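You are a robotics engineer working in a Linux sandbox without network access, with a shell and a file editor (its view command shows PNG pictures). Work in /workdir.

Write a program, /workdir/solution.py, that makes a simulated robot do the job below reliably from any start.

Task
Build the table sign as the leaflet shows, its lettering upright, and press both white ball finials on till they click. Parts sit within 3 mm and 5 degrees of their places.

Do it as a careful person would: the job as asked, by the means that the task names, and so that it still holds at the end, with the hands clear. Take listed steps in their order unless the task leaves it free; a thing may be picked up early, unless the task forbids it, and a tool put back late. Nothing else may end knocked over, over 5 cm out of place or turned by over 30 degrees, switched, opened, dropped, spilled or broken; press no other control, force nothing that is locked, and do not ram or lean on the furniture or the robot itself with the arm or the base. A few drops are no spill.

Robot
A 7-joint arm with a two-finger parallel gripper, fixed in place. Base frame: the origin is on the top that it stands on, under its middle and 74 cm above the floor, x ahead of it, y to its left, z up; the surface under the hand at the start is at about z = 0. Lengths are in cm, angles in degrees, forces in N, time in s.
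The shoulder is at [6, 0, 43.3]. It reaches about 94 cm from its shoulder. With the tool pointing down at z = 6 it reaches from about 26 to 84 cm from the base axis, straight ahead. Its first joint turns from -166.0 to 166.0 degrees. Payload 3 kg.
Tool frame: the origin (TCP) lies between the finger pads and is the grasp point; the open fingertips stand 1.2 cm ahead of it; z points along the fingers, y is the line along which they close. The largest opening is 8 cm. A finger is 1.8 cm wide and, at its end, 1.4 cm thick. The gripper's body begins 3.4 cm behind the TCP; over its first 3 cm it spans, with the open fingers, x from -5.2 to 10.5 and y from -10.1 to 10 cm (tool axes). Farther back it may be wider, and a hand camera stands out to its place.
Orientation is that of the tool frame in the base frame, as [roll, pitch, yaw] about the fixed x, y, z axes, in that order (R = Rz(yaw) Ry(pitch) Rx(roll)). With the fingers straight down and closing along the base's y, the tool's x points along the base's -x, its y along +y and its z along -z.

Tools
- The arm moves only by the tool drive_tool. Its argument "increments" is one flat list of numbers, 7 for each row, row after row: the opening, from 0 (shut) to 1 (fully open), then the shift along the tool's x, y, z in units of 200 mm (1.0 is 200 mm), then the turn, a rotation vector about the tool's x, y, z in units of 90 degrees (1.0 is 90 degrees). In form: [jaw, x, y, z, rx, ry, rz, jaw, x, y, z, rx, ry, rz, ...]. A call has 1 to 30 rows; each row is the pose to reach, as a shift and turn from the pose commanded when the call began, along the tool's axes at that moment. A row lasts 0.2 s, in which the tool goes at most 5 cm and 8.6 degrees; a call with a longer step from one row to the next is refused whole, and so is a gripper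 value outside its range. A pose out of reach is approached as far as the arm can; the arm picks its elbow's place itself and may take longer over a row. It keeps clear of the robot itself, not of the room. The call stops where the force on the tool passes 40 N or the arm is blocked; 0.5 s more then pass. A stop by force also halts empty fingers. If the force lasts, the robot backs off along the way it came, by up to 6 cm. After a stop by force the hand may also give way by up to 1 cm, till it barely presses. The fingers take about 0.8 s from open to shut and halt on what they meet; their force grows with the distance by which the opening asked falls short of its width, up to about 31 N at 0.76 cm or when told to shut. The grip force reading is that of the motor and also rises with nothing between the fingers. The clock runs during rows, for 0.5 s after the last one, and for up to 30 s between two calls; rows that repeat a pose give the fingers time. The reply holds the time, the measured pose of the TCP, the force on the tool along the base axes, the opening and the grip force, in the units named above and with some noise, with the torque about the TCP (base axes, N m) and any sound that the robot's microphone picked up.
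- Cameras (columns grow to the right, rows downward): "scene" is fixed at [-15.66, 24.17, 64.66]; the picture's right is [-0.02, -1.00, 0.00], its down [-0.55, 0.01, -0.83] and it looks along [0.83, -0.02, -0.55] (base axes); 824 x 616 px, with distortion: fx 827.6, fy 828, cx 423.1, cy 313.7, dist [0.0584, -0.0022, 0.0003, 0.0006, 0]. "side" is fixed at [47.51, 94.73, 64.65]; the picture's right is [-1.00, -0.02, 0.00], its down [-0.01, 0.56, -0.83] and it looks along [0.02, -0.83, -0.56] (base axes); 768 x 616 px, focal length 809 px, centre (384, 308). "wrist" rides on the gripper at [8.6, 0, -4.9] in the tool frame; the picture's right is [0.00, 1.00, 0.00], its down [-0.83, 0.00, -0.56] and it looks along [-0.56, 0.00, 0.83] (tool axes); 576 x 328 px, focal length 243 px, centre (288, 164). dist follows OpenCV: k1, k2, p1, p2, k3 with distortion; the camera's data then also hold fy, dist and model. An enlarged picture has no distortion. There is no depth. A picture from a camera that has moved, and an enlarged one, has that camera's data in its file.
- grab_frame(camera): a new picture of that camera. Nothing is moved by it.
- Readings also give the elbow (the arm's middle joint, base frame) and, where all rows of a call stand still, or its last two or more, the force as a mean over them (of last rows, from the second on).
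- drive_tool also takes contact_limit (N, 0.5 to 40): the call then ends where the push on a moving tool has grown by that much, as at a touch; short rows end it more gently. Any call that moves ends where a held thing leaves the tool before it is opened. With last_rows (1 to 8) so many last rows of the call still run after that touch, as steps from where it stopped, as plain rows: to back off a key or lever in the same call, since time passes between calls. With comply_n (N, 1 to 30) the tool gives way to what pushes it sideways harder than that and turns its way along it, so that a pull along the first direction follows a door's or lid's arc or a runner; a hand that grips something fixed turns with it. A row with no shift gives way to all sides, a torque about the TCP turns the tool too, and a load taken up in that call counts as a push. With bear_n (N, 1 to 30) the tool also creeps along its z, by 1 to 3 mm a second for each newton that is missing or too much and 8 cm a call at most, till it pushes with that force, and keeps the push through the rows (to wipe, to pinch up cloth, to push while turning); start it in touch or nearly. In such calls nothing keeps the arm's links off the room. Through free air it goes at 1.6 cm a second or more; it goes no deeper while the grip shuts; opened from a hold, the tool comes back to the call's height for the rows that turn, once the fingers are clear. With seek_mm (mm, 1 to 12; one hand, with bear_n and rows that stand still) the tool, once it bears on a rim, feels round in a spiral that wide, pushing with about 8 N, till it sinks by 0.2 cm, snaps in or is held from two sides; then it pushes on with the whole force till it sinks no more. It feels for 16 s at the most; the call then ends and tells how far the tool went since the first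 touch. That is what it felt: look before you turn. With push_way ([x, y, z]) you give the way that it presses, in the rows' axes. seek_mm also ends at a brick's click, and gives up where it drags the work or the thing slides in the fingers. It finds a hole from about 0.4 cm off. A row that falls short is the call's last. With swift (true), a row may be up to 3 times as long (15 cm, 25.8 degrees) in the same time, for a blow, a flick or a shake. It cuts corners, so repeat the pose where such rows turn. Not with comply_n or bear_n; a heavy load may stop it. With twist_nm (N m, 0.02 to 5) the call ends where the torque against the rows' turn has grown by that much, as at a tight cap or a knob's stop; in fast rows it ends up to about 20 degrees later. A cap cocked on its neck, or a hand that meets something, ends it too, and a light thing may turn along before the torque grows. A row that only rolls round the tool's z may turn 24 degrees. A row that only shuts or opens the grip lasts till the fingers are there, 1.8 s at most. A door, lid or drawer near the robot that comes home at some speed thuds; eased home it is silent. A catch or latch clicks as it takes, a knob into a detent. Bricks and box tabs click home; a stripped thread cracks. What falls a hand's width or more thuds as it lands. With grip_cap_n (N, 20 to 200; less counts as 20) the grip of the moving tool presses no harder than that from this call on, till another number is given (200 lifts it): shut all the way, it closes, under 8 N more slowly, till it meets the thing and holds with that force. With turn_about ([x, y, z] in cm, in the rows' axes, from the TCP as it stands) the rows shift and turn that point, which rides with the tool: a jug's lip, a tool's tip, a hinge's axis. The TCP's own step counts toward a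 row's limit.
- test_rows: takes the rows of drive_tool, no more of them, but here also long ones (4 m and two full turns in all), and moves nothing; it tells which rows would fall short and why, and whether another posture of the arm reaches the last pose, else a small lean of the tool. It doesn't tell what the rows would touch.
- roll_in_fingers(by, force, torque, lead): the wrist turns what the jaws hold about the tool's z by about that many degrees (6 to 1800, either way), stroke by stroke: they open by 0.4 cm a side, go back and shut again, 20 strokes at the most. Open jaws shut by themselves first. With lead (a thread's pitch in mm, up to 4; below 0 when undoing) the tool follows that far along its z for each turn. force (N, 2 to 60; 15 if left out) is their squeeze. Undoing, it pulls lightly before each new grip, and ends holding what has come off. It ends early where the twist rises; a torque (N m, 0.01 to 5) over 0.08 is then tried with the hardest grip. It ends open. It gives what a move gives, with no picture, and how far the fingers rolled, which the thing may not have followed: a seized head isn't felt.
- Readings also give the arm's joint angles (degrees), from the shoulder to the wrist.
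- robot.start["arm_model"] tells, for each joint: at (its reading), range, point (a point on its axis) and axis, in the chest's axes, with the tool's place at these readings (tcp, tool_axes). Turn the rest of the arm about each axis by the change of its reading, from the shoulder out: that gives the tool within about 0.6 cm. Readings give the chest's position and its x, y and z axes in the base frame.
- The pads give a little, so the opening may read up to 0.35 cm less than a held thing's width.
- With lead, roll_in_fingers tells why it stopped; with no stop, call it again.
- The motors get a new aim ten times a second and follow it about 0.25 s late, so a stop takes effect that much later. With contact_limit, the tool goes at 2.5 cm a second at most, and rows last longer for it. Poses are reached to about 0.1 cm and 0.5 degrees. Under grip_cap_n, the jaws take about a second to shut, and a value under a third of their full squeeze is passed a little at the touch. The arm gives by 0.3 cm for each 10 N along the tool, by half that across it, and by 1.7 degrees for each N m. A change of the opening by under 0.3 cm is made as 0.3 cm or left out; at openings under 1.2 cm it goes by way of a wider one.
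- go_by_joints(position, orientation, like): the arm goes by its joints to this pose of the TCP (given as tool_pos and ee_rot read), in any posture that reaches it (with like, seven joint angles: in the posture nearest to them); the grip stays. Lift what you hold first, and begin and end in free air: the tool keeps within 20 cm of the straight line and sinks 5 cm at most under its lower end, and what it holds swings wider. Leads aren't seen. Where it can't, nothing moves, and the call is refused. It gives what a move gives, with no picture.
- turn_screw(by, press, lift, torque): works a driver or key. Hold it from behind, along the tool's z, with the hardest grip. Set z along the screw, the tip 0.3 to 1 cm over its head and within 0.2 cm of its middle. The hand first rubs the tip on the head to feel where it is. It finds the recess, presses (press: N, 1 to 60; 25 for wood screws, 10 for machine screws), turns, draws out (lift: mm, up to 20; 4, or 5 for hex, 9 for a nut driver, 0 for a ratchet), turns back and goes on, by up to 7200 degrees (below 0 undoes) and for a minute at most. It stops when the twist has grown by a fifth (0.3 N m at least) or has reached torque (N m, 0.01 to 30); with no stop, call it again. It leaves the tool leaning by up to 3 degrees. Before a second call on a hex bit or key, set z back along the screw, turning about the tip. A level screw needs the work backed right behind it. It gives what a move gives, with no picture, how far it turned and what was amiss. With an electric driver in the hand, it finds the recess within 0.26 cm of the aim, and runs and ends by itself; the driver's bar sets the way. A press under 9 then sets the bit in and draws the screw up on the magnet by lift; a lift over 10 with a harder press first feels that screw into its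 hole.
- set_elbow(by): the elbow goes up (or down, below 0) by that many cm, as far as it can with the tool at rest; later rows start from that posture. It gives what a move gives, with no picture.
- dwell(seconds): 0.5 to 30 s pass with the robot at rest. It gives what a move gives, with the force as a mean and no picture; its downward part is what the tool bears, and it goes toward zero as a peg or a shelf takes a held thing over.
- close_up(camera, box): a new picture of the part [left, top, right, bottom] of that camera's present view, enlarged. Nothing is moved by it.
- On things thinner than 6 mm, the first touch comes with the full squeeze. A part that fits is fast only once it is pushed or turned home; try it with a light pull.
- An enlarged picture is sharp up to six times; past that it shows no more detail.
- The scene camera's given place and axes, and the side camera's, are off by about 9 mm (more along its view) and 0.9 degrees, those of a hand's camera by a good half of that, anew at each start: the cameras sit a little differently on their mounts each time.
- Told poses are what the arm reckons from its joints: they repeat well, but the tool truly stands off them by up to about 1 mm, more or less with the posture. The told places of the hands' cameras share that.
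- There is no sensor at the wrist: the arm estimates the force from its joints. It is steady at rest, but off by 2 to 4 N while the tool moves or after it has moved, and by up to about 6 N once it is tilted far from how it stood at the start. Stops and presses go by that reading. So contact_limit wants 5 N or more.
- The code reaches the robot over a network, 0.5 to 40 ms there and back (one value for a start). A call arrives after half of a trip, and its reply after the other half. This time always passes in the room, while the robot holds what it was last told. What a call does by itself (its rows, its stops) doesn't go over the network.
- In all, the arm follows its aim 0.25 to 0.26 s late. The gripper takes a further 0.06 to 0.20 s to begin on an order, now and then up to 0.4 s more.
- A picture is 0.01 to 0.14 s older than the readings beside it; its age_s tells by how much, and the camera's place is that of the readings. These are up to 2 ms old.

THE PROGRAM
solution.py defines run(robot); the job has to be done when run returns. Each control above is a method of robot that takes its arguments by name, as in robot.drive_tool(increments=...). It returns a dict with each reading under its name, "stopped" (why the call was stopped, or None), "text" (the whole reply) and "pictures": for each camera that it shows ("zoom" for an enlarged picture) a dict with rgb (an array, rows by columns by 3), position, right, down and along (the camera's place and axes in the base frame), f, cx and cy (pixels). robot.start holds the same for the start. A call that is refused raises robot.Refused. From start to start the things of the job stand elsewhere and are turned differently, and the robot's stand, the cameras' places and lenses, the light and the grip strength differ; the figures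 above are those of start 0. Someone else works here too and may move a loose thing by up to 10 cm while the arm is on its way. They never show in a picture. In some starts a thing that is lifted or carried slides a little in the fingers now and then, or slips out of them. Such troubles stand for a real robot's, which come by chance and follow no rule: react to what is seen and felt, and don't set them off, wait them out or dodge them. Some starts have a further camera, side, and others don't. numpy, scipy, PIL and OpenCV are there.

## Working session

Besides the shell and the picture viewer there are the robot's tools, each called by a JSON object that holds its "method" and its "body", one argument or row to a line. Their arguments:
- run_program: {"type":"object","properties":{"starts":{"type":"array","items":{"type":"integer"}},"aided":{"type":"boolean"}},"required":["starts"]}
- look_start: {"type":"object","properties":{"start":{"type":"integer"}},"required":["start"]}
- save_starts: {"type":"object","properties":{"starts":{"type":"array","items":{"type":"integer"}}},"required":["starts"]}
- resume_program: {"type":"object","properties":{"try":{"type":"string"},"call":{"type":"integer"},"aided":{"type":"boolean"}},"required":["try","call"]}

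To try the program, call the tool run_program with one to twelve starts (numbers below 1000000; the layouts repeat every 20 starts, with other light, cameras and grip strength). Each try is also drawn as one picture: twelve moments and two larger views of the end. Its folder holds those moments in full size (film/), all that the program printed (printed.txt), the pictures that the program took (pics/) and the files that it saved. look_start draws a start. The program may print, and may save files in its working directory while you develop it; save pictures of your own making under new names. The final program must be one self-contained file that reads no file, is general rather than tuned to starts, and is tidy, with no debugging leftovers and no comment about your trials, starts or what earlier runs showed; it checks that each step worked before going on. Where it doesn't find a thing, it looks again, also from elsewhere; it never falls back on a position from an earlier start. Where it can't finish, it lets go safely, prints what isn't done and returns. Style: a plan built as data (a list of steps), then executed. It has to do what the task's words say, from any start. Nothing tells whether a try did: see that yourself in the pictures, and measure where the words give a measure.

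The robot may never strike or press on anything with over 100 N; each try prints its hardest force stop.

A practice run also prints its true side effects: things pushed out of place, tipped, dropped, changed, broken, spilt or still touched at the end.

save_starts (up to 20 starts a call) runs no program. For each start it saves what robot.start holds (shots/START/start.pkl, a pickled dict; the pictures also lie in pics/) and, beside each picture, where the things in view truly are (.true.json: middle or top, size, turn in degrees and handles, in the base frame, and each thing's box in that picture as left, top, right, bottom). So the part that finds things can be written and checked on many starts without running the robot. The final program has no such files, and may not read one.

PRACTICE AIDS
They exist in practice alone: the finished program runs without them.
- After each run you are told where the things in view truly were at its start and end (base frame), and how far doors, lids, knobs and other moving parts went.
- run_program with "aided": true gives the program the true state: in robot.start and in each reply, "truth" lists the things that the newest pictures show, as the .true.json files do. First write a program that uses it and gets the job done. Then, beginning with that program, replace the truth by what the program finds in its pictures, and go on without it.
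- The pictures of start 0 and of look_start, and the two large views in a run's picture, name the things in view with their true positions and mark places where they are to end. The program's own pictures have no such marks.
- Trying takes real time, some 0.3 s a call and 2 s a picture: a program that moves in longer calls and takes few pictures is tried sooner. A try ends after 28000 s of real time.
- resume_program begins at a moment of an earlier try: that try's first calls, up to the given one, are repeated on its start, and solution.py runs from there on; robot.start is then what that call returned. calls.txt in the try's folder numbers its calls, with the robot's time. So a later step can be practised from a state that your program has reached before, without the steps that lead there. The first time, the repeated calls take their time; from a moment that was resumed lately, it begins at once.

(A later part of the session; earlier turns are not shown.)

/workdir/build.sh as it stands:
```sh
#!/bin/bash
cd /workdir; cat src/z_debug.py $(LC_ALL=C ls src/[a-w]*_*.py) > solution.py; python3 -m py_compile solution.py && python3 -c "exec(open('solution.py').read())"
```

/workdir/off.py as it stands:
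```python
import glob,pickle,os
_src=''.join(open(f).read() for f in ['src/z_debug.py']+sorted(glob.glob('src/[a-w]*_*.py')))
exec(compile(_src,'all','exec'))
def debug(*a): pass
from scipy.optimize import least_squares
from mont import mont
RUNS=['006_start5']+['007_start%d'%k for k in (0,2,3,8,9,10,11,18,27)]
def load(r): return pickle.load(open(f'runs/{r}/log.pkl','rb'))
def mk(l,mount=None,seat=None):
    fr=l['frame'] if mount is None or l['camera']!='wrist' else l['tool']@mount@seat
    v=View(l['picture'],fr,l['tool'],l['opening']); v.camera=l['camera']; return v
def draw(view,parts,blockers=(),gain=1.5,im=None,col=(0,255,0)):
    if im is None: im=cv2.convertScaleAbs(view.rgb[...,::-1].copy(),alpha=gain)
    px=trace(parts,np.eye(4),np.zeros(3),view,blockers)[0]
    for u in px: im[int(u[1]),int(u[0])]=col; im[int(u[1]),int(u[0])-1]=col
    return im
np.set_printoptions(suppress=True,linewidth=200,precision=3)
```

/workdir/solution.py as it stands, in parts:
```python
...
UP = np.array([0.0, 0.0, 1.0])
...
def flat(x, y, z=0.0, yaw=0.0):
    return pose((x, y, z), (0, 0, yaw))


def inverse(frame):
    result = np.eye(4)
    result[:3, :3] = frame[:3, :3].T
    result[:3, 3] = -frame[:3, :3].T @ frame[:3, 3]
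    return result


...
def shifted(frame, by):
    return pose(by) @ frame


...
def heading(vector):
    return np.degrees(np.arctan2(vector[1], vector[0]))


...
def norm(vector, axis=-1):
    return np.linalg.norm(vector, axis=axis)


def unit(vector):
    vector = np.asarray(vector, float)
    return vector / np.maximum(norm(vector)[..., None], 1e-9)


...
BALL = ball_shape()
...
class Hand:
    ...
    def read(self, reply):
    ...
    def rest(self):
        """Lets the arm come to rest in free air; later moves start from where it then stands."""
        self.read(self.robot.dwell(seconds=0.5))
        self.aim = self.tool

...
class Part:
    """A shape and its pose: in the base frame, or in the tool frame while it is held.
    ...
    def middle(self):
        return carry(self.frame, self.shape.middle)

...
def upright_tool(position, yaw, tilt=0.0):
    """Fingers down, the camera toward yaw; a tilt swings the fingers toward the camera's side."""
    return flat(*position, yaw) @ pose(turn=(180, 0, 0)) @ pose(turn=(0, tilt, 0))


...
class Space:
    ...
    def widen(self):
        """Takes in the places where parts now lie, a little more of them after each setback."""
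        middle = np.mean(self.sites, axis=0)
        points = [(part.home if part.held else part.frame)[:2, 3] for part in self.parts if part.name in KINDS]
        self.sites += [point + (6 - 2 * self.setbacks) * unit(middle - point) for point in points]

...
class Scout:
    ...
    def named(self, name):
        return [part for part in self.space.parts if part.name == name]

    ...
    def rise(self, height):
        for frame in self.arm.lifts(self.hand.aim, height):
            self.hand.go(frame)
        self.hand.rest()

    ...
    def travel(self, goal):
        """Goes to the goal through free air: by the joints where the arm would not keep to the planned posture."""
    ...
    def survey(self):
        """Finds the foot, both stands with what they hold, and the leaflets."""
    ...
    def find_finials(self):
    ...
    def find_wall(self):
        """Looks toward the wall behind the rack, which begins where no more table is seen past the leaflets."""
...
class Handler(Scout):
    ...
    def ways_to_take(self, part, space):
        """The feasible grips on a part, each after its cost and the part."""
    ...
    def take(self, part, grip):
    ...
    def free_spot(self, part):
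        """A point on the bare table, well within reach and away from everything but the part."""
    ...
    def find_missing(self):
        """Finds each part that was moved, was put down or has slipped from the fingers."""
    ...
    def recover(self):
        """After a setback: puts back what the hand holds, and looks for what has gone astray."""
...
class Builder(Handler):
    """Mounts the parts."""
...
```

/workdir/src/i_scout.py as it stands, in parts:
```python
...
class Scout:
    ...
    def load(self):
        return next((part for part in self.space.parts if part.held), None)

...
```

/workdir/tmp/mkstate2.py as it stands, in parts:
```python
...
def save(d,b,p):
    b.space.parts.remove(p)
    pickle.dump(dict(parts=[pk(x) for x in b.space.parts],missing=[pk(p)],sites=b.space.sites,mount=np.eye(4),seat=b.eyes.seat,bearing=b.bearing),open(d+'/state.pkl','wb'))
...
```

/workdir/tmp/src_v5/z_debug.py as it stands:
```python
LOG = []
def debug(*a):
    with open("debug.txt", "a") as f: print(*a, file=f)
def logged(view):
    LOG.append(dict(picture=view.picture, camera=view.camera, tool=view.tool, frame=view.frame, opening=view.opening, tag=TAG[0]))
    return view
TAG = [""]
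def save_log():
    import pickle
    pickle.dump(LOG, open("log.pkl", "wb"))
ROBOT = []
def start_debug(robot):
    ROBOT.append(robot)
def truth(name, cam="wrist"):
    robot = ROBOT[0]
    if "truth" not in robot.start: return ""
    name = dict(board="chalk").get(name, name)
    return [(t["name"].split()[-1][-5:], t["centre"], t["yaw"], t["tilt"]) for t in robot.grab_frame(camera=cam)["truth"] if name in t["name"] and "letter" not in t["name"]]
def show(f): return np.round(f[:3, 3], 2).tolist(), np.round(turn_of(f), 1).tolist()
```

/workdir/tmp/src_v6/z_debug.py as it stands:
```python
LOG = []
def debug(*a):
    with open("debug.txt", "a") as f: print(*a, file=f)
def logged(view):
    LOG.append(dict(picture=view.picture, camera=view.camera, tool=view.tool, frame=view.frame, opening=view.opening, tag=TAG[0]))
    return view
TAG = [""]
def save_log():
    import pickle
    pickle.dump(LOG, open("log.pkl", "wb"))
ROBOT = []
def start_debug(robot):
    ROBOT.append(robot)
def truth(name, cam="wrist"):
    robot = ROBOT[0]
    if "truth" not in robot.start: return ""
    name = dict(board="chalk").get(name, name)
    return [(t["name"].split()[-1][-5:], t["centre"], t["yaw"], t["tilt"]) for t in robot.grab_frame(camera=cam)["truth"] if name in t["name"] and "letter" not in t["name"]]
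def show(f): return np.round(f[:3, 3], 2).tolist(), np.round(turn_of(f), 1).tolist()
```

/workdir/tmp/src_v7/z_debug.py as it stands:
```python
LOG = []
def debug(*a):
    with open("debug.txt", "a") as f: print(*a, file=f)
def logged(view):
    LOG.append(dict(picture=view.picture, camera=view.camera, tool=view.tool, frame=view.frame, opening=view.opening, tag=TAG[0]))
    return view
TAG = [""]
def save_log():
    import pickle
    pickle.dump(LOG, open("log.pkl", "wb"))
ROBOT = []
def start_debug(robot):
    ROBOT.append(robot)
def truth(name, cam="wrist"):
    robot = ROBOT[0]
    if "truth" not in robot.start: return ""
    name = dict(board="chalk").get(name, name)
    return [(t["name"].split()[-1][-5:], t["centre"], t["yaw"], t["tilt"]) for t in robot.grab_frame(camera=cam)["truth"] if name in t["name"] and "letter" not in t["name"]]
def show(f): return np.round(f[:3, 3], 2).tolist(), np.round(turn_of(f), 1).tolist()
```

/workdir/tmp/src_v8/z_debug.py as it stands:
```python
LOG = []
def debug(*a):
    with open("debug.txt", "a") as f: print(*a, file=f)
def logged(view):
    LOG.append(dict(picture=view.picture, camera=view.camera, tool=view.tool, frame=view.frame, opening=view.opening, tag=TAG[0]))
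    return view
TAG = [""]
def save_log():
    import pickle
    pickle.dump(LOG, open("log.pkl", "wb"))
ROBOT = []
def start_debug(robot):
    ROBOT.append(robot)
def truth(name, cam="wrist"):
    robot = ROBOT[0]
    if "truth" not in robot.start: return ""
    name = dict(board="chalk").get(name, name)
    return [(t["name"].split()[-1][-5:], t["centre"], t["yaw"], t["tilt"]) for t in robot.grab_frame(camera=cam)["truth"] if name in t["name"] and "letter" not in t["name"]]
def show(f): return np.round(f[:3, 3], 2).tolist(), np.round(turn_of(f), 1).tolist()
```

View /workdir/runs/048_start583/film.png

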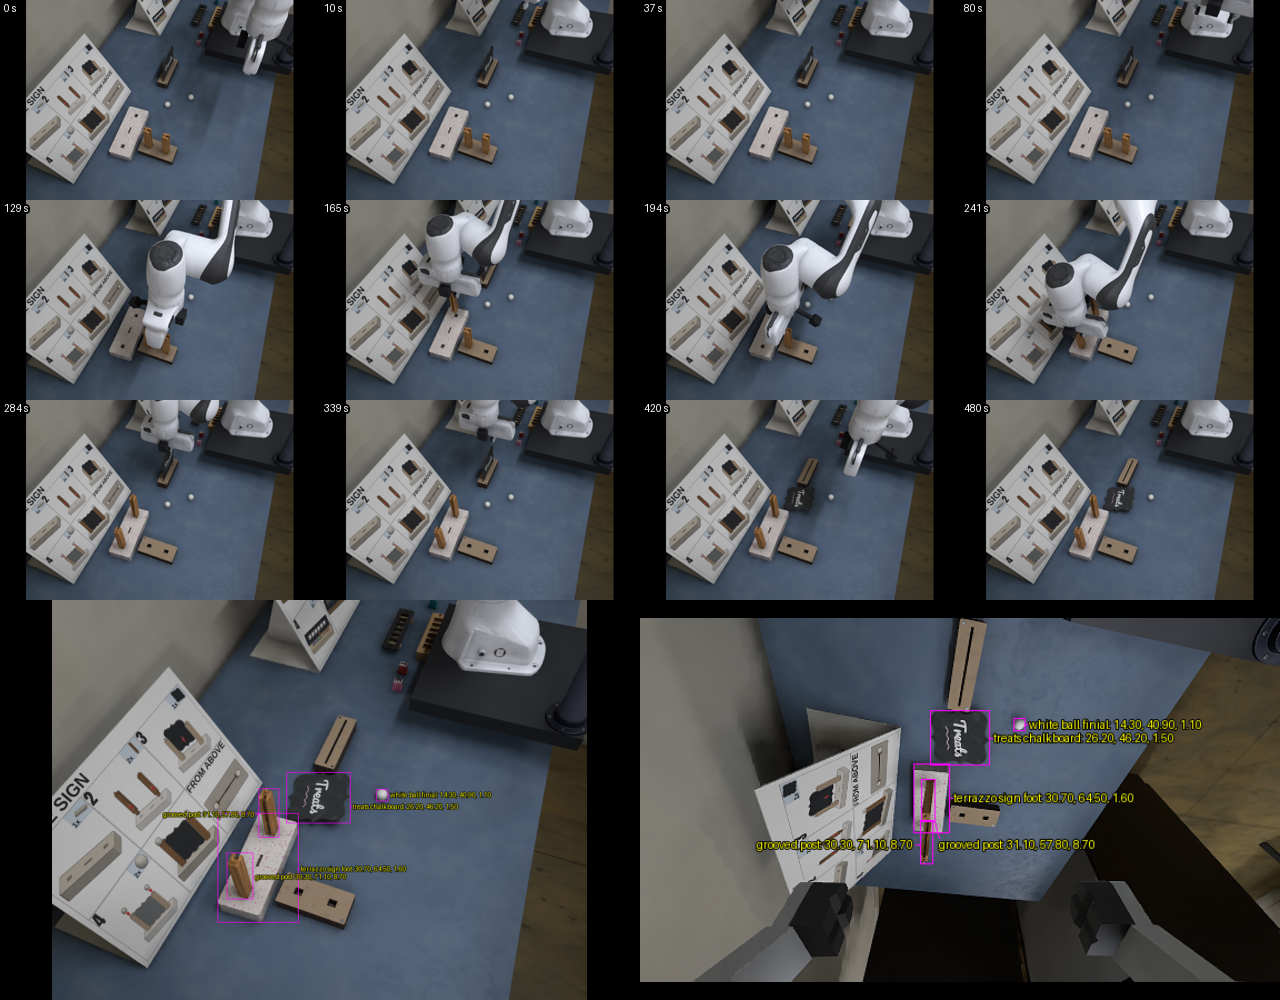

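```bash
cd /workdir; head -c 600 runs/048_start583/calls.txt; echo; grep -n -i "left the\|thud" runs/048_start58[379]/calls.txt | cut -c1-300; cat y5.py y6.py | head -90
```

```text
1 0.1 s grab_frame
2 3.3 s drive_tool
3 4.2 s drive_tool
4 5.1 s drive_tool
5 6.2 s dwell
6 9.0 s go_by_joints
7 10.2 s drive_tool
8 11.2 s dwell
9 12.3 s drive_tool
10 13.4 s dwell
11 14.1 s drive_tool
12 15.1 s dwell
13 15.1 s grab_frame
14 16.5 s drive_tool
15 16.5 s close_up
16 16.5 s close_up
17 17.4 s grab_frame
18 19.4 s close_up
19 22.1 s close_up
20 29.1 s close_up
21 30.9 s close_up
22 32.7 s close_up
23 37.0 s drive_tool
24 38.0 s dwell
25 39.1 s drive_tool
26 40.1 s dwell
27 40.9 s drive_tool
28 41.9 s dwell
29 41.9 s grab_frame
30 44.0 s close_up
31 49.0 s drive_tool
32 50.1 s dwe

def run(robot):
    b = restore(robot); hand = b.hand
    board = Part("board", BOARD, np.array(%s))
    b.space.parts.append(board); b.missing = []
    easel = b.named("easel")[0].frame
    if carry(inverse(easel), board.frame[:3, 3])[1] < 0: easel = easel @ flat(0, 0, 0, 180)
    tip = carry(inverse(easel) @ board.frame, (0, 0, 6.48))
    wall = easel @ flat(tip[0], 2.225)
    def tool_at(r, h, yaw, lean=4):
        spin = pose(turn=(-lean, 0, 0)) @ upright_tool((0, 0, 0), yaw)
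        side = np.sign(spin[1, 1])
        return wall @ pose((0, r, h)) @ spin @ pose((0, -4 * side, -1.2))
    costs = [b.space.costs([[tool_at(r, h, yaw) for r, h in ((15, 6), (15, 0.3), (9, 9), (4, 9))]], 8, board)[0] for yaw in (0, 180)]
    yaw = (0, 180)[int(np.argmin(costs))]
    debug("costs", costs, "tip", tip, [tool_at(15, 0, yaw)[:3, 3].round(2)])
    hand.set_opening(8)
    r = tip[1] - 2.225 + 1.0
    b.travel(tool_at(r, 6, yaw))
    hand.go(tool_at(r, 1, yaw)); hand.rest()
    hand.feel(tool_at(r, -0.5, yaw), 0.1, 5); hand.rest()
    def where():
        return carry(inverse(wall) @ hand.tool, (0, 4 * np.sign((inverse(wall) @ hand.tool)[1, 1]), 1.2))
    h = where()[2] + 0.08
    debug("table", where())
    hand.go(tool_at(r, h, yaw)); hand.rest()
    hand.feel(tool_at(11, h, yaw), 0.2, 8); hand.rest()
    R = where()[1]
    debug("wall", where(), truth("board"))
    b.eyes.whole()
    for a, c in ((0, 12), (12, 30), (30, 45)):
        way = hand.aim[:3, :3].T @ -wall[:3, 1]
        ok = hand.drive([tool_at(R * np.cos(p), h + R * np.sin(p), yaw) for p in np.radians(np.linspace(a, c, 10)[1:])], bear_n=8, push_way=way.tolist())
        debug("arc", c, ok, where(), norm(where()[1:]), truth("board"))
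        b.eyes.whole()
    hand.rest()
    for r, z in ((7, 8.8), (5.5, 9.2), (4.2, 9.5)):
        hand.feel(tool_at(r, z, yaw), 0.3, 12); hand.rest()
        debug("on", where(), truth("board")); b.eyes.whole()
    hand.set_opening(0); hand.rest()
    debug("shut", hand.opening, truth("board")); b.eyes.whole()
    hand.go(raised(hand.aim, 5), 1); hand.rest()
    debug("up", hand.opening, truth("board")); b.eyes.whole()
    save_log()

def run(robot):
    b = restore(robot); hand = b.hand
    b.find_missing()
    board = b.named("board")[0]
    debug("BOARD", show(board.frame), truth("board"))
    E = b.named("easel")[0].frame
    if carry(inverse(E), b.arm.base)[1] < 0: E = E @ flat(0, 0, 0, 180)
    top = board.middle() + UP * 0.18
    tools = [upright_tool(top, yaw) @ pose(-1.2 * UP) for yaw in range(0, 360, 15)]
    costs = b.space.costs([[raised(t, 6), raised(t, 0.5)] for t in tools], 4, board)
    tool = tools[costs.argmin()]
    debug(costs.round())
    hand.set_opening(4)
    b.travel(raised(tool, 6))
    hand.go(raised(tool, 1.5)); hand.rest()
    hand.feel(raised(tool, -1), 0.2, 6); hand.rest()
    debug("pressed", truth("board"))
    way = carry(E, (-1.0, 0, 0)) * 0 + E[:3, :3] @ (-4, 10, 0)
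    hand.go(shifted(hand.aim, way), 1.0, bear_n=8); hand.rest()
    debug("dragged", way, truth("board"))
    hand.go(shifted(hand.aim, way), 1.0, bear_n=8); hand.rest()
    debug("dragged", way, truth("board"))
    hand.go(hand.aim @ pose(turn=(0, 0, 45)), 1.0, bear_n=8); hand.rest()
    debug("turned", truth("board"))
    hand.go(raised(hand.aim, 6)); hand.rest()
    debug("off", truth("board"))
    save_log()
```

```bash
cd /workdir && for r in runs/02[3-7]_* runs/030_*; do echo "=== $r"; tail -25 $r/solution.py | grep -o "bear_n=8\|def relocate\|VARS" | sort | uniq | tr '\n' ' '; grep -v "^   t\|^route\|^fit\|^spot\|^board lead" $r/debug.txt | cut -c1-220 | tail -22; done; grep -A400 "EXAMINED board" runs/022_start0/debug.txt | head -0; for k in 0 1 2 3 5 6 7 8 9 10 12 15; do grep -h "EXAMINED" runs/022_start$k/debug.txt | grep board | tail -1| cut -c1-150; done
```

```text
=== runs/023_start5
ways [(1006, -1), (1016, 1)]
touch at 1.25
lift 0.5 0.0 [('board', [24.0, 47.9, 0.4], -101.0, 88)]
lift 2 0.0 [('board', [24.0, 48.1, 0.2], -103.0, 90)]
lift 8 0.0 [('board', [24.0, 48.1, 0.2], -103.0, 90)]
later 0.0 [('board', [24.0, 48.1, 0.2], -103.0, 90)]
tilt 0 0.0 ([16.54, 44.47, 26.84], [19.6, -154.0, 4.0]) [('board', [24.0, 48.1, 0.2], -103.0, 90)]
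tilt 1 0.0 ([16.55, 44.47, 26.81], [16.6, -129.1, 7.5]) [('board', [24.0, 48.1, 0.2], -103.0, 90)]
tilt 2 0.0 ([16.52, 44.42, 26.87], [13.6, -104.6, 9.7]) [('board', [24.0, 48.1, 0.2], -103.0, 90)]
=== runs/024_start5
ways [(1006, -1), (1016, 1)]
touch at 1.25
W 7.6 7.6 0.1 [-0.6, -0.4, -0.9] [('board', [22.3, 46.1, 0.2], -103.0, 90)]
W 7.25 7.3 0.1 [-0.7, -0.5, -1.1] [('board', [22.3, 46.1, 0.2], -104.0, 90)]
W 6.9 6.88 0.1 [-0.6, -0.4, -0.9] [('board', [22.9, 46.5, 0.2], -104.0, 90)]
W 6.55 6.58 0.1 [-0.5, -0.5, -0.9] [('board', [22.9, 46.5, 0.2], -104.0, 90)]
W 6.2 6.18 0.0 [-0.7, -0.5, -0.9] [('board', [22.9, 46.6, 0.2], -104.0, 90)]
W 5.85 5.88 0.0 [-0.7, -0.6, -0.8] [('board', [23.0, 46.7, 0.2], -105.0, 90)]
W 5.5 5.48 0.1 [-0.7, -0.5, -0.9] [('board', [23.0, 46.8, 0.2], -106.0, 90)]
W 5.0 4.98 0.0 [-0.6, -0.7, -1.0] [('board', [23.1, 46.9, 0.2], -107.0, 90)]
W 4.5 4.48 0.1 [-0.8, -0.5, -1.0] [('board', [23.1, 47.1, 0.2], -108.0, 90)]
=== runs/025_start8
ways [(528, (0, -1)), (511, (0, 1)), (509, (1, -1)), (545, (1, 1)), (511, (2, -1)), (536, (2, 1)), (1053, (3, -1)), (1070, (3, 1))]
W 7.6 7.62 0.4 [-0.1, 0.3, 4.6] [('board', [33.2, -4.4, 3.2], 168.0, 90)]
W 7.25 7.28 0.2 [-0.2, -1.5, 7.0] [('board', [33.2, -4.4, 3.2], 168.0, 90)]
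W 6.9 6.84 20.3 [1.0, 0.0, -1.0] [('board', [33.2, -4.4, 3.2], 168.0, 90)]
W 6.55 6.84 20.3 [1.0, -0.1, -0.8] [('board', [33.2, -4.4, 3.2], 168.0, 90)]
W 6.2 6.84 20.6 [0.9, -0.2, -0.8] [('board', [33.2, -4.4, 3.2], 168.0, 90)]
W 0 6.84 20.3 [1.0, -0.2, -0.7] [('board', [33.2, -4.4, 3.2], 168.0, 90)]
lift 0.5 6.8 [('board', [33.2, -4.3, 3.3], 168.0, 88)]
lift 2 0.0 [('board', [32.9, -4.0, 3.2], 173.0, 90)]
lift 8 0.0 [('board', [32.9, -4.0, 3.2], 173.0, 90)]
later 0.0 [('board', [32.9, -4.0, 3.2], 173.0, 90)]
=== runs/026_start5
VARS ways [(47, (0, -1)), (49, (0, 1)), (41, (1, -1)), (523, (1, 1)), (521, (2, -1)), (32, (2, 1)), (39, (3, -1)), (49, (3, 1))]
W 0 28 5.35 4.1 0.0 19.1 [0.3, -0.6, -0.9] [('board', [22.3, 46.1, 0.2], -103.0, 90)]
ways [(53, (0, -1)), (44, (0, 1)), (36, (1, -1)), (524, (1, 1)), (18, (2, -1)), (31, (2, 1)), (39, (3, -1)), (49, (3, 1))]
W 0 22 5.2 1.26 0.0 21.2 [-0.3, -1.7, -0.2] [('board', [19.8, 46.2, 0.2], -121.0, 90)]
ways [(46, (0, -1)), (44, (0, 1)), (542, (1, -1)), (14, (1, 1)), (20, (2, -1)), (37, (2, 1)), (40, (3, -1)), (40, (3, 1))]
W 0 34 4.9 1.24 0.0 20.9 [1.5, -2.4, 0.7] [('board', [17.0, 46.1, 0.2], -124.0, 90)]
ways [(68, (0, -1)), (20, (0, 1)), (539, (1, -1)), (21, (1, 1)), (530, (2, -1)), (46, (2, 1)), (50, (3, -1)), (75, (3, 1))]
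W 10 28 5.2 6.96 0.0 20.5 [0.3, -1.6, 1.2] [('board', [17.0, 46.1, 0.2], -124.0, 90)]
ways [(44, (0, -1)), (549, (0, 1)), (549, (1, -1)), (23, (1, 1)), (23, (2, -1)), (38, (2, 1)), (38, (3, -1)), (44, (3, 1))]
W 0 45 5.3 1.24 0.0 20.7 [0.2, -0.8, -0.1] [('board', [15.0, 44.7, 0.2], -112.0, 90)]
=== runs/027_start5
bear_n=8 costs [np.float64(10.054567653607572), np.float64(10.055847402079607)] tip [ 5.55584063 16.56197547  0.20342289] [array([19.23, 47.66,  1.48])]
table [5.08985664e-03 1.53450477e+01 1.08745314e-01]
wall [-0.01893601 13.09989334  0.21514512] [('board', [23.4, 46.0, 0.2], -106.0, 90)]
arc 12 True [ 0.02350762 12.81507543  2.95880329] 13.152211802945475 [('board', [23.5, 46.0, 1.6], -106.0, 78)]
arc 30 True [ 0.02816585 10.87489184  6.79156991] 12.82141545833047 [('board', [23.1, 45.8, 0.2], -104.0, 90)]
arc 45 False [0.02524614 5.91495033 9.43168148] 11.132980419116976 [('board', [23.1, 45.8, 0.2], -104.0, 90)]
on [0.03246261 6.95523382 8.81891289] [('board', [23.1, 45.8, 0.2], -104.0, 90)]
on [-6.43639564e-03  5.57007177e+00  9.19533114e+00] [('board', [23.1, 45.8, 0.2], -104.0, 90)]
on [-0.01376838  4.2249285   9.4917153 ] [('board', [23.1, 45.8, 0.2], -104.0, 90)]
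shut 0.0 [('board', [23.1, 45.8, 0.2], -104.0, 90)]
up 0.0 [('board', [23.1, 45.8, 0.2], -104.0, 90)]
=== runs/030_start214
REFUSED [14. 37. 42.] [ 78. -23.   0. 142.   0.  70.   0.] it found no way there; nothing moved
REFUSED [-22.  40.  63.] [ 52. -58.  53. 123.  35.  67.  61.] it found no way there; nothing moved
the arm cannot get its elbow on top
```

View /workdir/runs/048_start587/film.png

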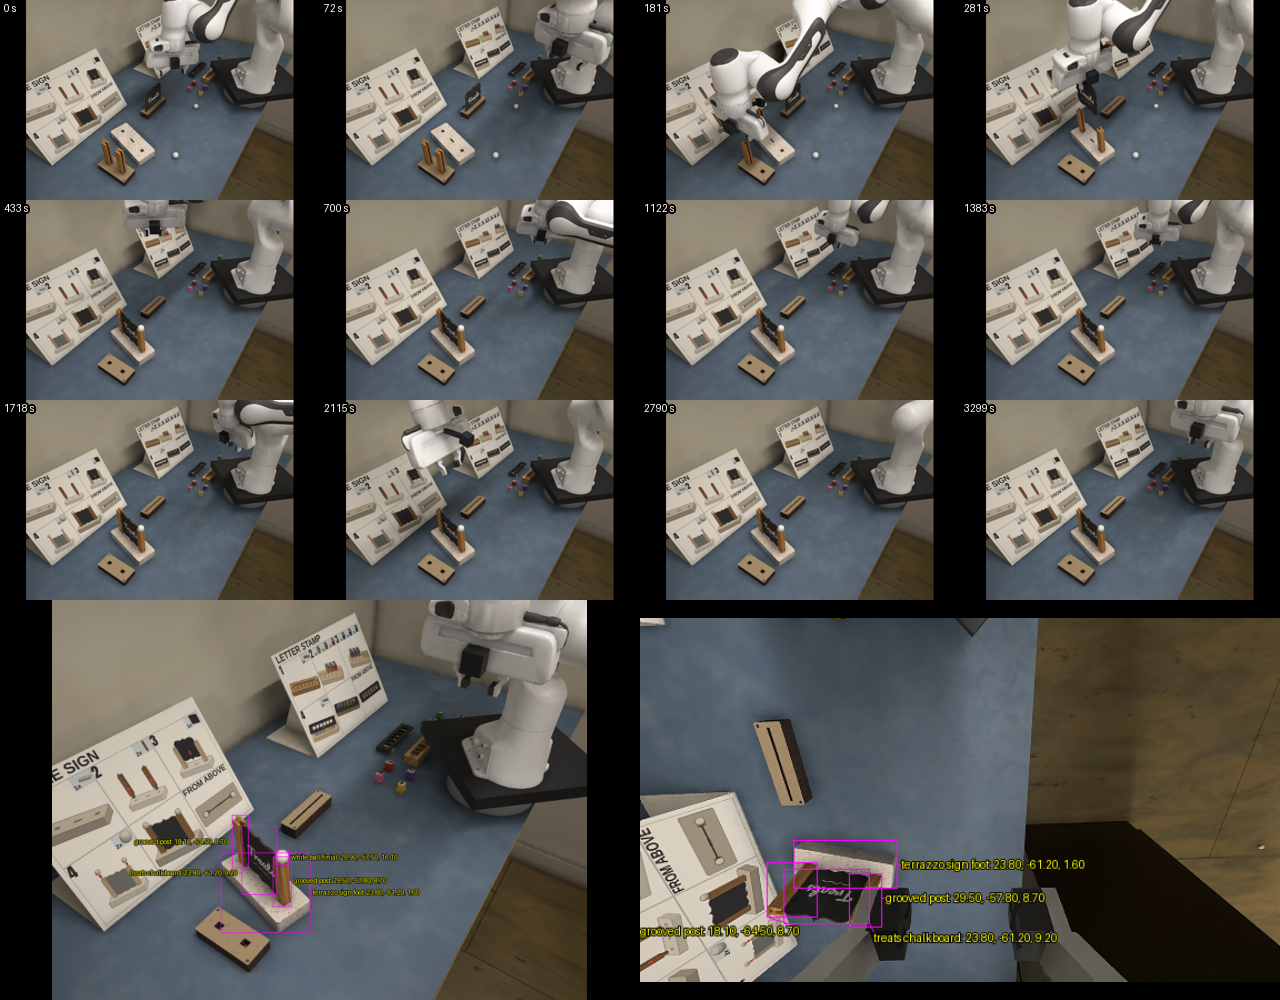

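```bash
cd /workdir && cat > tmp/cam.py <<'EOF'
import sys,glob,json,os
d,a,b=sys.argv[1],int(sys.argv[2]),int(sys.argv[3])
calls={int(l.split()[0]):l.split()[1] for l in open(f'runs/{d}/calls.txt') if l[0].isdigit()}
for f in sorted(glob.glob(f'runs/{d}/pics/*.json'),key=lambda f:int(os.path.basename(f).split('_')[0])):
    n=int(os.path.basename(f).split('_')[0])
    if a<=n<=b:
        j=json.load(open(f)); print(os.path.basename(f),calls.get(n),j.get('position'),j.get('along'))
EOF
python3 tmp/cam.py 048_start587 255 310; sed -n 270,292p runs/048_start587/calls.txt | tr '\n' ';'
```

```text
260_zoom.json 396.6 [36.57, -53.61, 27.9] [-0.3559, -0.2052, -0.9117]
261_zoom.json 397.6 [36.57, -53.6, 27.9] [-0.3559, -0.2052, -0.9117]
264_zoom.json 401.5 [36.54, -53.69, 25.31] [-0.3481, -0.2064, -0.9144]
265_zoom.json 403.0 [36.54, -53.69, 25.31] [-0.3481, -0.2065, -0.9144]
266_zoom.json 404.5 [36.54, -53.69, 25.31] [-0.3481, -0.2064, -0.9144]
282_zoom.json 424.6 [36.44, -53.67, 28.94] [-0.3442, -0.2062, -0.9159]
291_zoom.json 434.6 [9.35, -23.02, 15.26] [-0.1252, -0.214, -0.9688]
299_zoom.json 448.2 [9.33, -22.94, 14.24] [-0.1239, -0.209, -0.9701]
270 411.6 s dwell;271 412.4 s drive_tool;272 413.1 s drive_tool;273 413.8 s drive_tool;274 414.8 s dwell;275 416.5 s drive_tool;276 419.6 s drive_tool;277 420.6 s dwell;278 421.7 s drive_tool;279 422.7 s dwell;280 423.6 s drive_tool;281 424.6 s dwell;282 424.6 s grab_frame;283 424.9 s close_up;284 429.4 s drive_tool;285 430.4 s dwell;286 431.6 s drive_tool;287 432.6 s dwell;288 433.3 s drive_tool;289 434.3 s dwell;290 434.3 s grab_frame;291 434.6 s close_up;292 435.5 s close_up;
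```

```bash
cd /workdir && cat > tmp/drop.py <<'EOF'

def run(robot):
    start_debug(robot)
    b = Builder(robot); hand = b.hand
    b.survey(); b.find_finials(); b.find_wall()
    def balls():
        got = {}
        for cam in ("scene", "wrist"):
            for t in robot.grab_frame(camera=cam)["truth"]:
                if "finial" in t["name"]: got[tuple(t["centre"])] = t
        return [np.array(k) for k in got]
    spot0 = b.free_spot(b.named("finial")[0])
    rack = b.named("rack")[0].frame
    for k, (h, step) in enumerate([(5, 1.5), (21, 3.6), (21, 1.5), (10, 1.5)] * 3):
        try:
            ball = min(b.named("finial"), key=lambda p: norm(p.middle() - spot0))
            ways = sorted(b.ways_to_take(ball, b.space), key=lambda w: w[0])
            if not ways:
                b.space.parts.remove(ball); continue
            b.take(ball, ways[0][2])
            way = unit(np.cross(UP, spot0 - b.arm.base))
            start = upright_tool(spot0 - 7 * way + UP * (h + 1.5), heading(spot0) + 180)
            b.travel(start)
            rows = []
            n = int(9 / step) + 1
            for i in range(1, n + 3):
                s = inverse(hand.aim) @ shifted(hand.aim, way * step * i)
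                rows += [0.0 if i * step < 5 else 0.5, *(s[:3, 3] / 20), 0, 0, 0]
            hand.read(robot.drive_tool(increments=rows)); hand.jaw = 0.5
            hand.rest(); robot.dwell(seconds=6)
            b.space.parts.remove(ball)
            b.rise(30)
            known = [p.middle() for p in b.named("finial")]
            new = [c for c in balls() if all(norm(c - q) > 1 for q in known)]
            print("DROP", h, step, [(c - spot0).round(1).tolist() for c in new], "along", [round((c - spot0) @ way, 1) for c in new])
            if new and new[0][2] > 0:
                b.space.parts.append(Part("finial", BALL, flat(*new[0][:2]))); b.space.widen()
        except Exception as e:
            print("ERR", repr(e)[:80])
            if b.load(): b.recover()
            if b.missing: 
                try: b.find_missing()
                except Trouble: b.missing = []
            if not b.named("finial"): break
EOF
./build.sh && cat tmp/drop.py >> solution.py
```

```text
(no output)
```

{"method": "run_program", "body": {
  "starts": [571,583,584],
  "aided": true
}}

```text
start 571: the program ran to its end; ended at 781 s after 479 calls; force stops 0; side effects: none; picture: runs/049_start571/film.png
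truly, at the start (base frame, cm): terrazzo sign foot middle [2.3, 70.7, 1.6], turned 115.0 degrees; grooved post middle [15.3, 72.5, 8.0], turned 0.0 degrees; grooved post middle [21.7, 72.5, 8.0], turned 0.0 degrees; treats chalkboard middle [27.5, 37.0, 7.2], turned -90.0 degrees; white ball finial middle [36.7, 38.2, 1.1], turned -58.0 degrees; white ball finial middle [6.1, 44.2, 1.1], turned -39.0 degrees; yellow letter block middle [13.5, 14.5, 1.5], turned 0.0 degrees
truly, at the end (base frame, cm): terrazzo sign foot middle [2.3, 70.7, 1.6], turned 115.0 degrees; grooved post middle [15.3, 72.5, 8.0], turned 0.0 degrees; grooved post middle [21.7, 72.5, 8.0], turned 0.0 degrees; treats chalkboard middle [27.5, 37.0, 7.2], turned -90.0 degrees; white ball finial middle [36.7, 38.2, 1.1], turned -58.0 degrees; white ball finial middle [7.3, 37.8, 1.2], turned -173.0 degrees; yellow letter block middle [13.5, 14.5, 1.5], turned 0.0 degrees
ERR Trouble('the finial is not where it was seen')
DROP 21 3.6 [[-1.9, 15.1, 1.1]] along [np.float64(2.1)]
DROP 21 1.5 [[4.1, -4.9, 1.2]] along [np.float64(-4.2)]
DROP 10 1.5 [[-9.4, 17.5, 1.2]] along [np.float64(9.6)]
DROP 5 1.5 [[2.2, -0.4, 1.2]] along [np.float64(-2.2)]
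DROP 21 3.6 [[-8.0, 4.4, 1.1]] along [np.float64(8.1)]
DROP 21 1.5 [[0.5, -15.9, 1.1]] along [np.float64(-0.7)]
DROP 10 1.5 [[-3.3, -13.7, 1.2]] along [np.float64(3.1)]
DROP 5 1.5 [[-0.6, -4.1, 1.2]] along [np.float64(0.5)]
DROP 21 3.6 [[-0.6, 0.8, 1.2]] along [np.float64(0.6)]
DROP 21 1.5 [[-4.3, 0.0, 1.1]] along [np.float64(4.3)]
DROP 10 1.5 [[0.7, -6.2, 1.2]] along [np.float64(-0.8)]

start 583: the program ran to its end; ended at 678 s after 439 calls; force stops 0; side effects: none; picture: runs/049_start583/film.png
truly, at the start (base frame, cm): terrazzo sign foot middle [30.7, 64.5, 1.6], turned 93.0 degrees; grooved post middle [15.3, 67.5, 8.0], turned 0.0 degrees; grooved post middle [21.7, 67.5, 8.0], turned 0.0 degrees; treats chalkboard middle [27.5, 32.0, 7.2], turned -90.0 degrees; white ball finial middle [14.3, 40.9, 1.1], turned -5.0 degrees; white ball finial middle [22.1, 47.6, 1.1], turned -110.0 degrees
truly, at the end (base frame, cm): terrazzo sign foot middle [30.7, 64.5, 1.6], turned 93.0 degrees; grooved post middle [15.3, 67.5, 8.0], turned 0.0 degrees; grooved post middle [21.7, 67.5, 8.0], turned 0.0 degrees; treats chalkboard middle [27.5, 32.0, 7.2], turned -90.0 degrees; white ball finial middle [1.0, 49.3, 1.1], turned -121.0 degrees; white ball finial middle [22.1, 47.6, 1.1], turned -110.0 degrees
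DROP 5 1.5 [[-1.9, 7.1, 1.1]] along [np.float64(1.3)]
DROP 21 3.6 [[5.6, 9.2, 1.1]] along [np.float64(-6.3)]
DROP 21 1.5 [[1.2, 2.0, 1.2]] along [np.float64(-1.4)]
DROP 10 1.5 [[6.8, -14.1, 1.2]] along [np.float64(-5.8)]
DROP 5 1.5 [[2.9, -1.9, 1.1]] along [np.float64(-2.8)]
DROP 21 3.6 [[-1.8, -9.4, 1.1]] along [np.float64(2.5)]
DROP 21 1.5 [[1.3, 8.3, 1.1]] along [np.float64(-1.9)]
DROP 10 1.5 [[2.9, 8.1, 1.1]] along [np.float64(-3.5)]
DROP 5 1.5 [[1.5, 10.9, 1.2]] along [np.float64(-2.3)]
DROP 21 3.6 [[-10.4, -2.0, 1.1]] along [np.float64(10.5)]
DROP 21 1.5 [[0.9, 7.6, 1.2]] along [np.float64(-1.5)]
DROP 10 1.5 [[-1.3, -0.6, 1.1]] along [np.float64(1.3)]

start 584: the program ran to its end; ended at 817 s after 494 calls; force stops 0; side effects: none; picture: runs/049_start584/film.png
truly, at the start (base frame, cm): terrazzo sign foot middle [41.5, 29.4, 1.6], turned 120.0 degrees; grooved post middle [69.2, 40.4, 8.0], turned -45.0 degrees; grooved post middle [73.7, 35.9, 8.0], turned -45.0 degrees; treats chalkboard middle [52.7, 6.7, 7.2], turned -135.0 degrees; white ball finial middle [68.1, 33.2, 1.1], turned -8.0 degrees; white ball finial middle [44.6, 7.3, 1.1], turned -81.0 degrees
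truly, at the end (base frame, cm): terrazzo sign foot middle [41.5, 29.4, 1.6], turned 120.0 degrees; grooved post middle [69.2, 40.4, 8.0], turned -45.0 degrees; grooved post middle [73.7, 35.9, 8.0], turned -45.0 degrees; treats chalkboard middle [52.7, 6.7, 7.2], turned -135.0 degrees; white ball finial middle [38.5, -11.1, 1.2], turned -129.0 degrees; white ball finial middle [81.8, -1.4, 1.2], turned -27.0 degrees; pink letter block middle [31.3, -4.2, 1.5], turned -132.0 degrees; yellow letter block middle [26.9, 0.7, 1.5], turned -45.0 degrees; red letter block middle [27.4, -9.0, 1.5], turned 45.0 degrees; purple letter block middle [22.6, -4.0, 1.5], turned -134.0 degrees; black keeper frame middle [21.2, -22.6, 1.5], turned -135.0 degrees; maple stamp mount middle [14.8, -16.3, 1.6], turned -135.0 degrees; leaflet middle [37.7, -39.2, 13.3], turned -135.0 degrees
DROP 5 1.5 [[7.8, -1.6, 1.1]] along [np.float64(0.2)]
DROP 21 3.6 [[44.6, 5.8, 1.2]] along [np.float64(15.7)]
DROP 10 1.5 [[-11.9, -0.2, 1.2], [44.6, 5.8, 1.2]] along [np.float64(-2.9), np.float64(15.7)]
ERR Trouble('the fingers met something on the way to the finial')
ERR Trouble('the finial is not in the fingers')
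ERR Trouble('the finial is not in the fingers')
DROP 10 1.5 [[2.3, 0.3, 1.2], [44.6, 5.8, 1.2]] along [np.float64(0.8), np.float64(15.7)]
DROP 5 1.5 [[-0.7, -0.7, 1.2], [44.6, 5.8, 1.2]] along [np.float64(-0.8), np.float64(15.7)]
ERR Trouble('the finial is not seen in the fingers')
DROP 21 1.5 [[-0.3, -2.3, 1.1], [44.6, 5.8, 1.2]] along [np.float64(-2.3), np.float64(15.7)]
DROP 10 1.5 [[1.3, -3.9, 1.2], [44.6, 5.8, 1.2]] along [np.float64(-3.5), np.float64(15.7)]
```

```bash
cd /workdir; cat x8.py | head -30; cat res.py; cat tmp/mkstate2.py; for k in 0 1 2 3 5 6 7 8 9 10 12 15; do echo -n "$k: "; grep -o "('board', \[[^)]*)" runs/022_start$k/debug.txt | tail -1; done; python3 - <<'EOF'
from PIL import Image
import glob
ims=[]
for k in (0,1,2,3,5,6,7,8,9,10,12,15):
    im=Image.open(f'/workdir/runs/022_start{k}/film.png').convert('RGB').crop((52,600,588,1000)).resize((400,298)); ims.append(im)
M=Image.new('RGB',(1600,894))
for i,im in enumerate(ims): M.paste(im,(400*(i%4),298*(i//4)))
M.save('/workdir/tmp/m.png')
EOF
```

```text
# deliberate drops, to practise the recovery
DROPS = {"post": 1, "finial": 1}
_bring = Builder.bring
def bring(self, part):
    if DROPS.get(part.name):
        DROPS[part.name] -= 1
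        rnd = np.random.default_rng(int(abs(ROBOT[0].start["tool_pos"][0]) * 100) + len(LOG))
        hand = self.hand
        way = (self.named("foot")[0].frame[:3, 3] - part.home[:3, 3]) * (1, 1, 0)
        low = lowest(part.at(hand.tool), part.shape.corners)
        hand.go(raised(hand.aim, 20 - low))
        hand.go(shifted(hand.aim, way * rnd.uniform(0.1, 0.6)))
        hand.go(hand.aim @ pose(turn=(0, rnd.uniform(-9, 9), 0)))
        v = unit(way) * 1.5
        hand.jaw = 0.4
        hand.drive([shifted(hand.aim, v * k) for k in (1, 2, 3)])
        hand.set_opening(0)
        ROBOT[0].dwell(seconds=1.5)
        debug("DROPPED", truth(part.name, "scene"))
        self.check_grip()
    return _bring(self, part)
Builder.bring = bring
"""res.py RUN tail.py : builds a solution that restores the builder's state of that run"""
import sys,pickle,base64,zlib,os,numpy as np
run=sys.argv[1]
st=pickle.load(open(f'runs/{run}/state.pkl','rb'))
k=int(run.split('start')[1])
s=pickle.load(open('shots/0/start.pkl','rb'))
st['start']={a:s[a] for a in ('arm_model','chest axes','chest position')}
os.system('./build.sh')
with open('solution.py','a') as f:
    f.write('\nimport pickle,base64\nSTATE=pickle.loads(base64.b64decode(%r))\n'%base64.b64encode(pickle.dumps(st)))
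    f.write('''
SH=dict(plinth=PLINTH,mast=MAST,foot=FOOT,rack=RACK,easel=EASEL,post=POST,board=BOARD,finial=BALL,leaflet=LEAFLET)
def restore(robot):
    start_debug(robot)
    robot.start.update(STATE['start'])
    robot.start['pictures']={c:robot.grab_frame(camera=c)['pictures'][c] for c in ('wrist','scene')}
    b=Builder(robot)
    def mkp(n,f,m,h):
        p=Part(n,SH[n],f); p.mounted,p.home=m,h; return p
    b.space.parts=[mkp(*p) for p in STATE['parts']]; b.missing=[mkp(*p) for p in STATE['missing']]
    b.space.sites=list(STATE['sites']); b.eyes.mount=STATE['mount']; b.eyes.seat=STATE['seat']; b.bearing=STATE['bearing']
    b.hand.set_opening(8)
    b.overviews=list(itertools.islice(b.tour(),2))
    return b
''')
    f.write(open(sys.argv[2]).read())
exec(open('lay.py').read())
pk=lambda p:(p.name,p.frame,p.mounted,p.home)
def save(d,b,p):
    b.space.parts.remove(p)
    pickle.dump(dict(parts=[pk(x) for x in b.space.parts],missing=[pk(p)],sites=b.space.sites,mount=np.eye(4),seat=b.eyes.seat,bearing=b.bearing),open(d+'/state.pkl','wb'))
d='runs/042_start546'; b=Fake(d); b.space.sites.append(np.array((50,0.)))
p=min(b.named('finial'),key=lambda p:p.frame[0,3]); p.frame=flat(52.8,17.9,20); save(d,b,p)
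d='runs/042_start550'; b=Fake(d); foot=b.named('foot')[0].frame
for post,seat in zip(b.named('post'),KINDS['post'].seats): post.frame,post.mounted=foot@seat,True
bd=b.named('board')[0]; bd.frame,bd.mounted=foot@KINDS['board'].seats[0],True
one,p=b.named('finial'); one.frame,one.mounted=flat(17.2,40.3,15),True
p.frame=flat(24.3,39,20); save(d,b,p)
0: ('board', [75.5, 41.6, 2.0], 38.0, 88)
1: ('board', [51.5, 16.1, 7.7], -106.0, 44)
2: ('board', [37.6, -21.4, 2.7], 175.0, 70)
3: ('board', [27.5, 31.6, 7.2], -90.0, 0)
5: ('board', [22.3, 46.1, 0.2], -103.0, 90)
6: ('board', [24.3, 36.9, 3.2], -148.0, 67)
7: ('board', [8.2, -61.9, 2.1], -152.0, 84)
8: ('board', [33.2, -4.4, 3.2], 168.0, 90)
9: ('board', [36.4, 1.1, 3.3], -131.0, 90)
10: ('board', [15.1, 15.9, 6.4], 89.0, 169)
12: ('board', [13.2, 51.6, 2.4], -114.0, 84)
15: ('board', [14.5, 46.6, 10.3], 177.0, 4)
```

View /workdir/tmp/m.png

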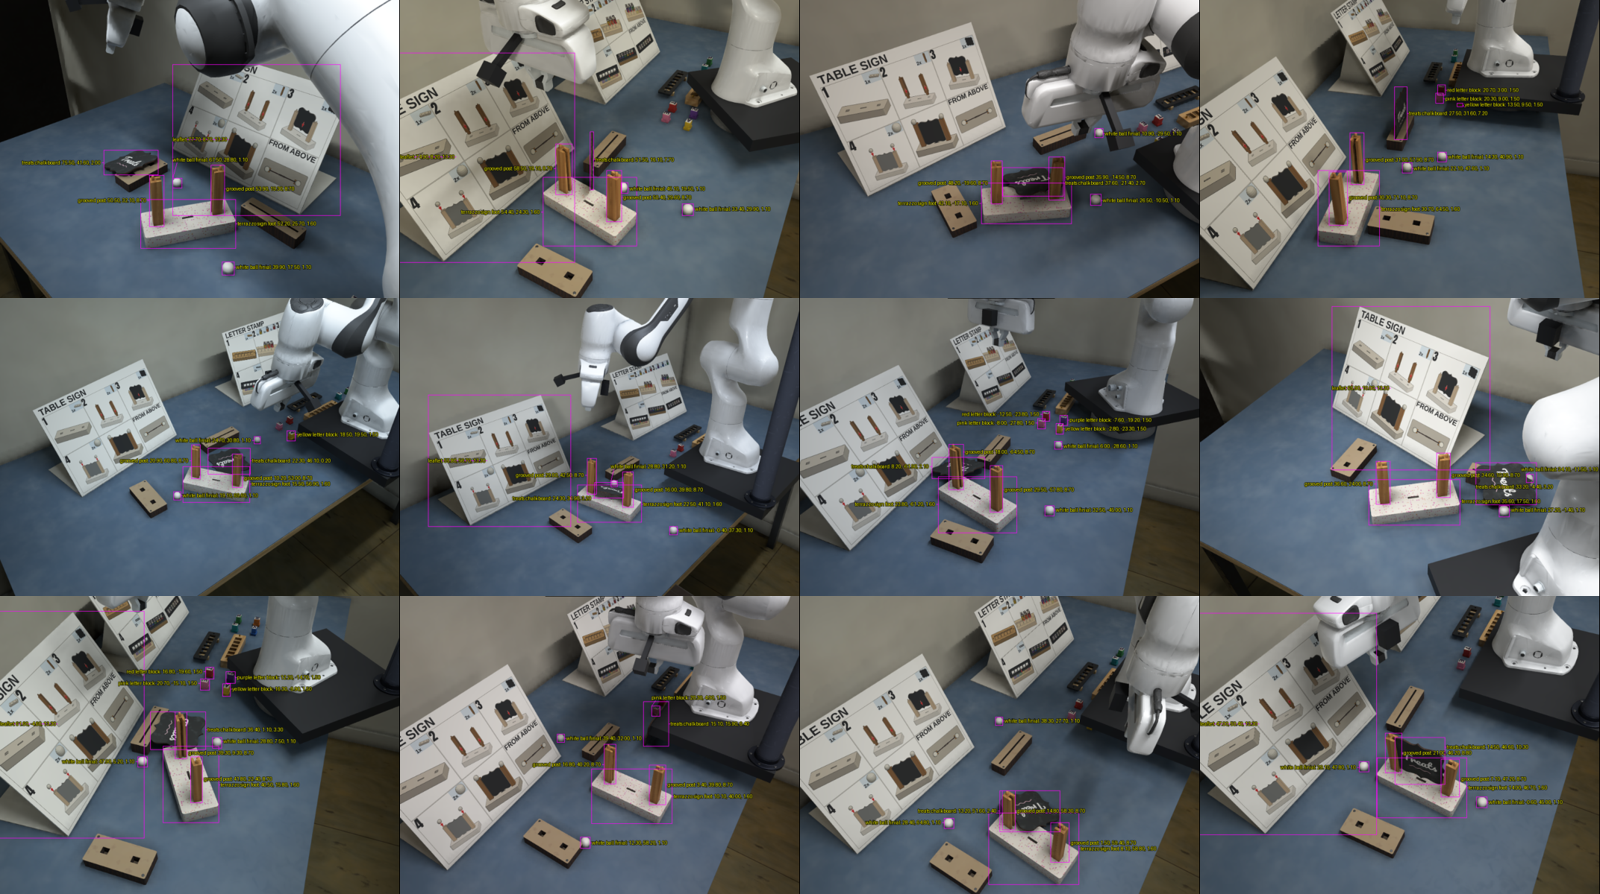

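```bash
cd /workdir && ls runs/022_start*/state.pkl; head -3 runs/027_start5/calls.txt; grep -v "^[0-9]" runs/027_start5/calls.txt | head; wc -l runs/022_start*/calls.txt; tail -5 runs/022_start5/calls.txt; cat tmp/mkstate.py; grep -n "^   t" runs/027_start5/debug.txt | head -2 | cut -c1-100; sed -n 1,40p lay.py
```

```text
runs/022_start0/state.pkl
runs/022_start1/state.pkl
runs/022_start10/state.pkl
runs/022_start12/state.pkl
runs/022_start15/state.pkl
runs/022_start2/state.pkl
runs/022_start3/state.pkl
runs/022_start5/state.pkl
runs/022_start6/state.pkl
runs/022_start7/state.pkl
runs/022_start8/state.pkl
runs/022_start9/state.pkl
1 0.1 s grab_frame
2 3.1 s drive_tool
3 4.1 s drive_tool
  224 runs/022_start0/calls.txt
  294 runs/022_start1/calls.txt
  257 runs/022_start10/calls.txt
  232 runs/022_start12/calls.txt
  229 runs/022_start15/calls.txt
  260 runs/022_start2/calls.txt
  226 runs/022_start3/calls.txt
  226 runs/022_start5/calls.txt
  292 runs/022_start6/calls.txt
  231 runs/022_start7/calls.txt
  337 runs/022_start8/calls.txt
  240 runs/022_start9/calls.txt
 3048 total
222 307.6 s close_up
223 308.4 s drive_tool
224 309.1 s drive_tool
225 309.9 s drive_tool
226 310.9 s dwell
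import sys
exec(open('lay.py').read())
d=sys.argv[1]
b=Fake(d)
posts=b.named('post'); p=min(posts,key=lambda p:p.frame[0,3]); b.space.parts.remove(p)
p.frame=flat(19.9,54.3,20)
pk=lambda p:(p.name,p.frame,p.mounted,p.home)
pickle.dump(dict(parts=[pk(x) for x in b.space.parts],missing=[pk(p)],sites=b.space.sites,mount=np.eye(4),seat=b.eyes.seat,bearing=b.bearing),open(d+'/state.pkl','wb'))
1:   t 244.1 p [27.21, 48.0, 30.76] F [1.1, -1.1, 0.1] w 0.0 q [60, 10, 7, 124, -2, 55, -2] 
2:   t 246.3 p [27.21, 48.0, 30.76] F [1.2, -0.9, 0.2] w 8.0 q [60, 10, 7, 124, -2, 55, -2] 
exec(open('off.py').read())
import re,ast
def parse(d):
    parts={}; L=[]; balls=[]; sites=[]
    for l in open(d+'/debug.txt'):
        if l.startswith('===== keep'): break
        m=re.match(r"fit (\[.*?\])  q ([\d.]+) .* -> (\(.*\)) n(\d+)",l)
        if not m: continue
        n=ast.literal_eval(m[1])[0]; q=float(m[2]); f=pose(*ast.literal_eval(m[3]))
        if n in('foot','rack','easel') and q>=0.7 and n not in parts: parts[n]=f
        if n=='leaflet' and q>=0.55 and all(norm((f-g)[:2,3])>20 for g in L): L.append(f)
        if n=='finial' and q>=0.7: balls.append(f)
    return parts,L,balls[:2]
class Fake(Builder):
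    def __init__(self,d):
        s=pickle.load(open('shots/0/start.pkl','rb'))
        self.arm=Arm(s); self.space=Space(self.arm); self.missing=[]
        class E: pass
        self.eyes=E(); self.eyes.seat=inverse(Hand.__new__(Hand).__class__ and (lambda h:(h.read(s),h.tool)[1])(type('H',(Hand,),dict(__init__=lambda x:setattr(x,'clicks',0)))()))@camera_pose(s['pictures']['wrist'])
        parts,L,balls=parse(d)
        for n,f in parts.items():
            self.space.parts+=[Part(a,b,f@c) for a,b,c in GROUPS[n]]; self.space.sites.append(f[:2,3])
        self.space.parts+=[Part('leaflet',LEAFLET,f) for f in L]+[Part('finial',BALL,f) for f in balls]
        self.space.sites+=[f[:2,3] for f in balls]
        self.bearing=heading(parts['foot'][:3,3]-self.arm.base)
        for a in (0,-28,28): self.vantage(self.bearing+a,38)
LAY={k%20:d for d in sorted(glob.glob('runs/018_start*')+glob.glob('runs/021_start*')+glob.glob('runs/02[89]_start*')) for k in [int(d.split('start')[1])] if '===== keep' in open(d+'/debug.txt').read()}
```

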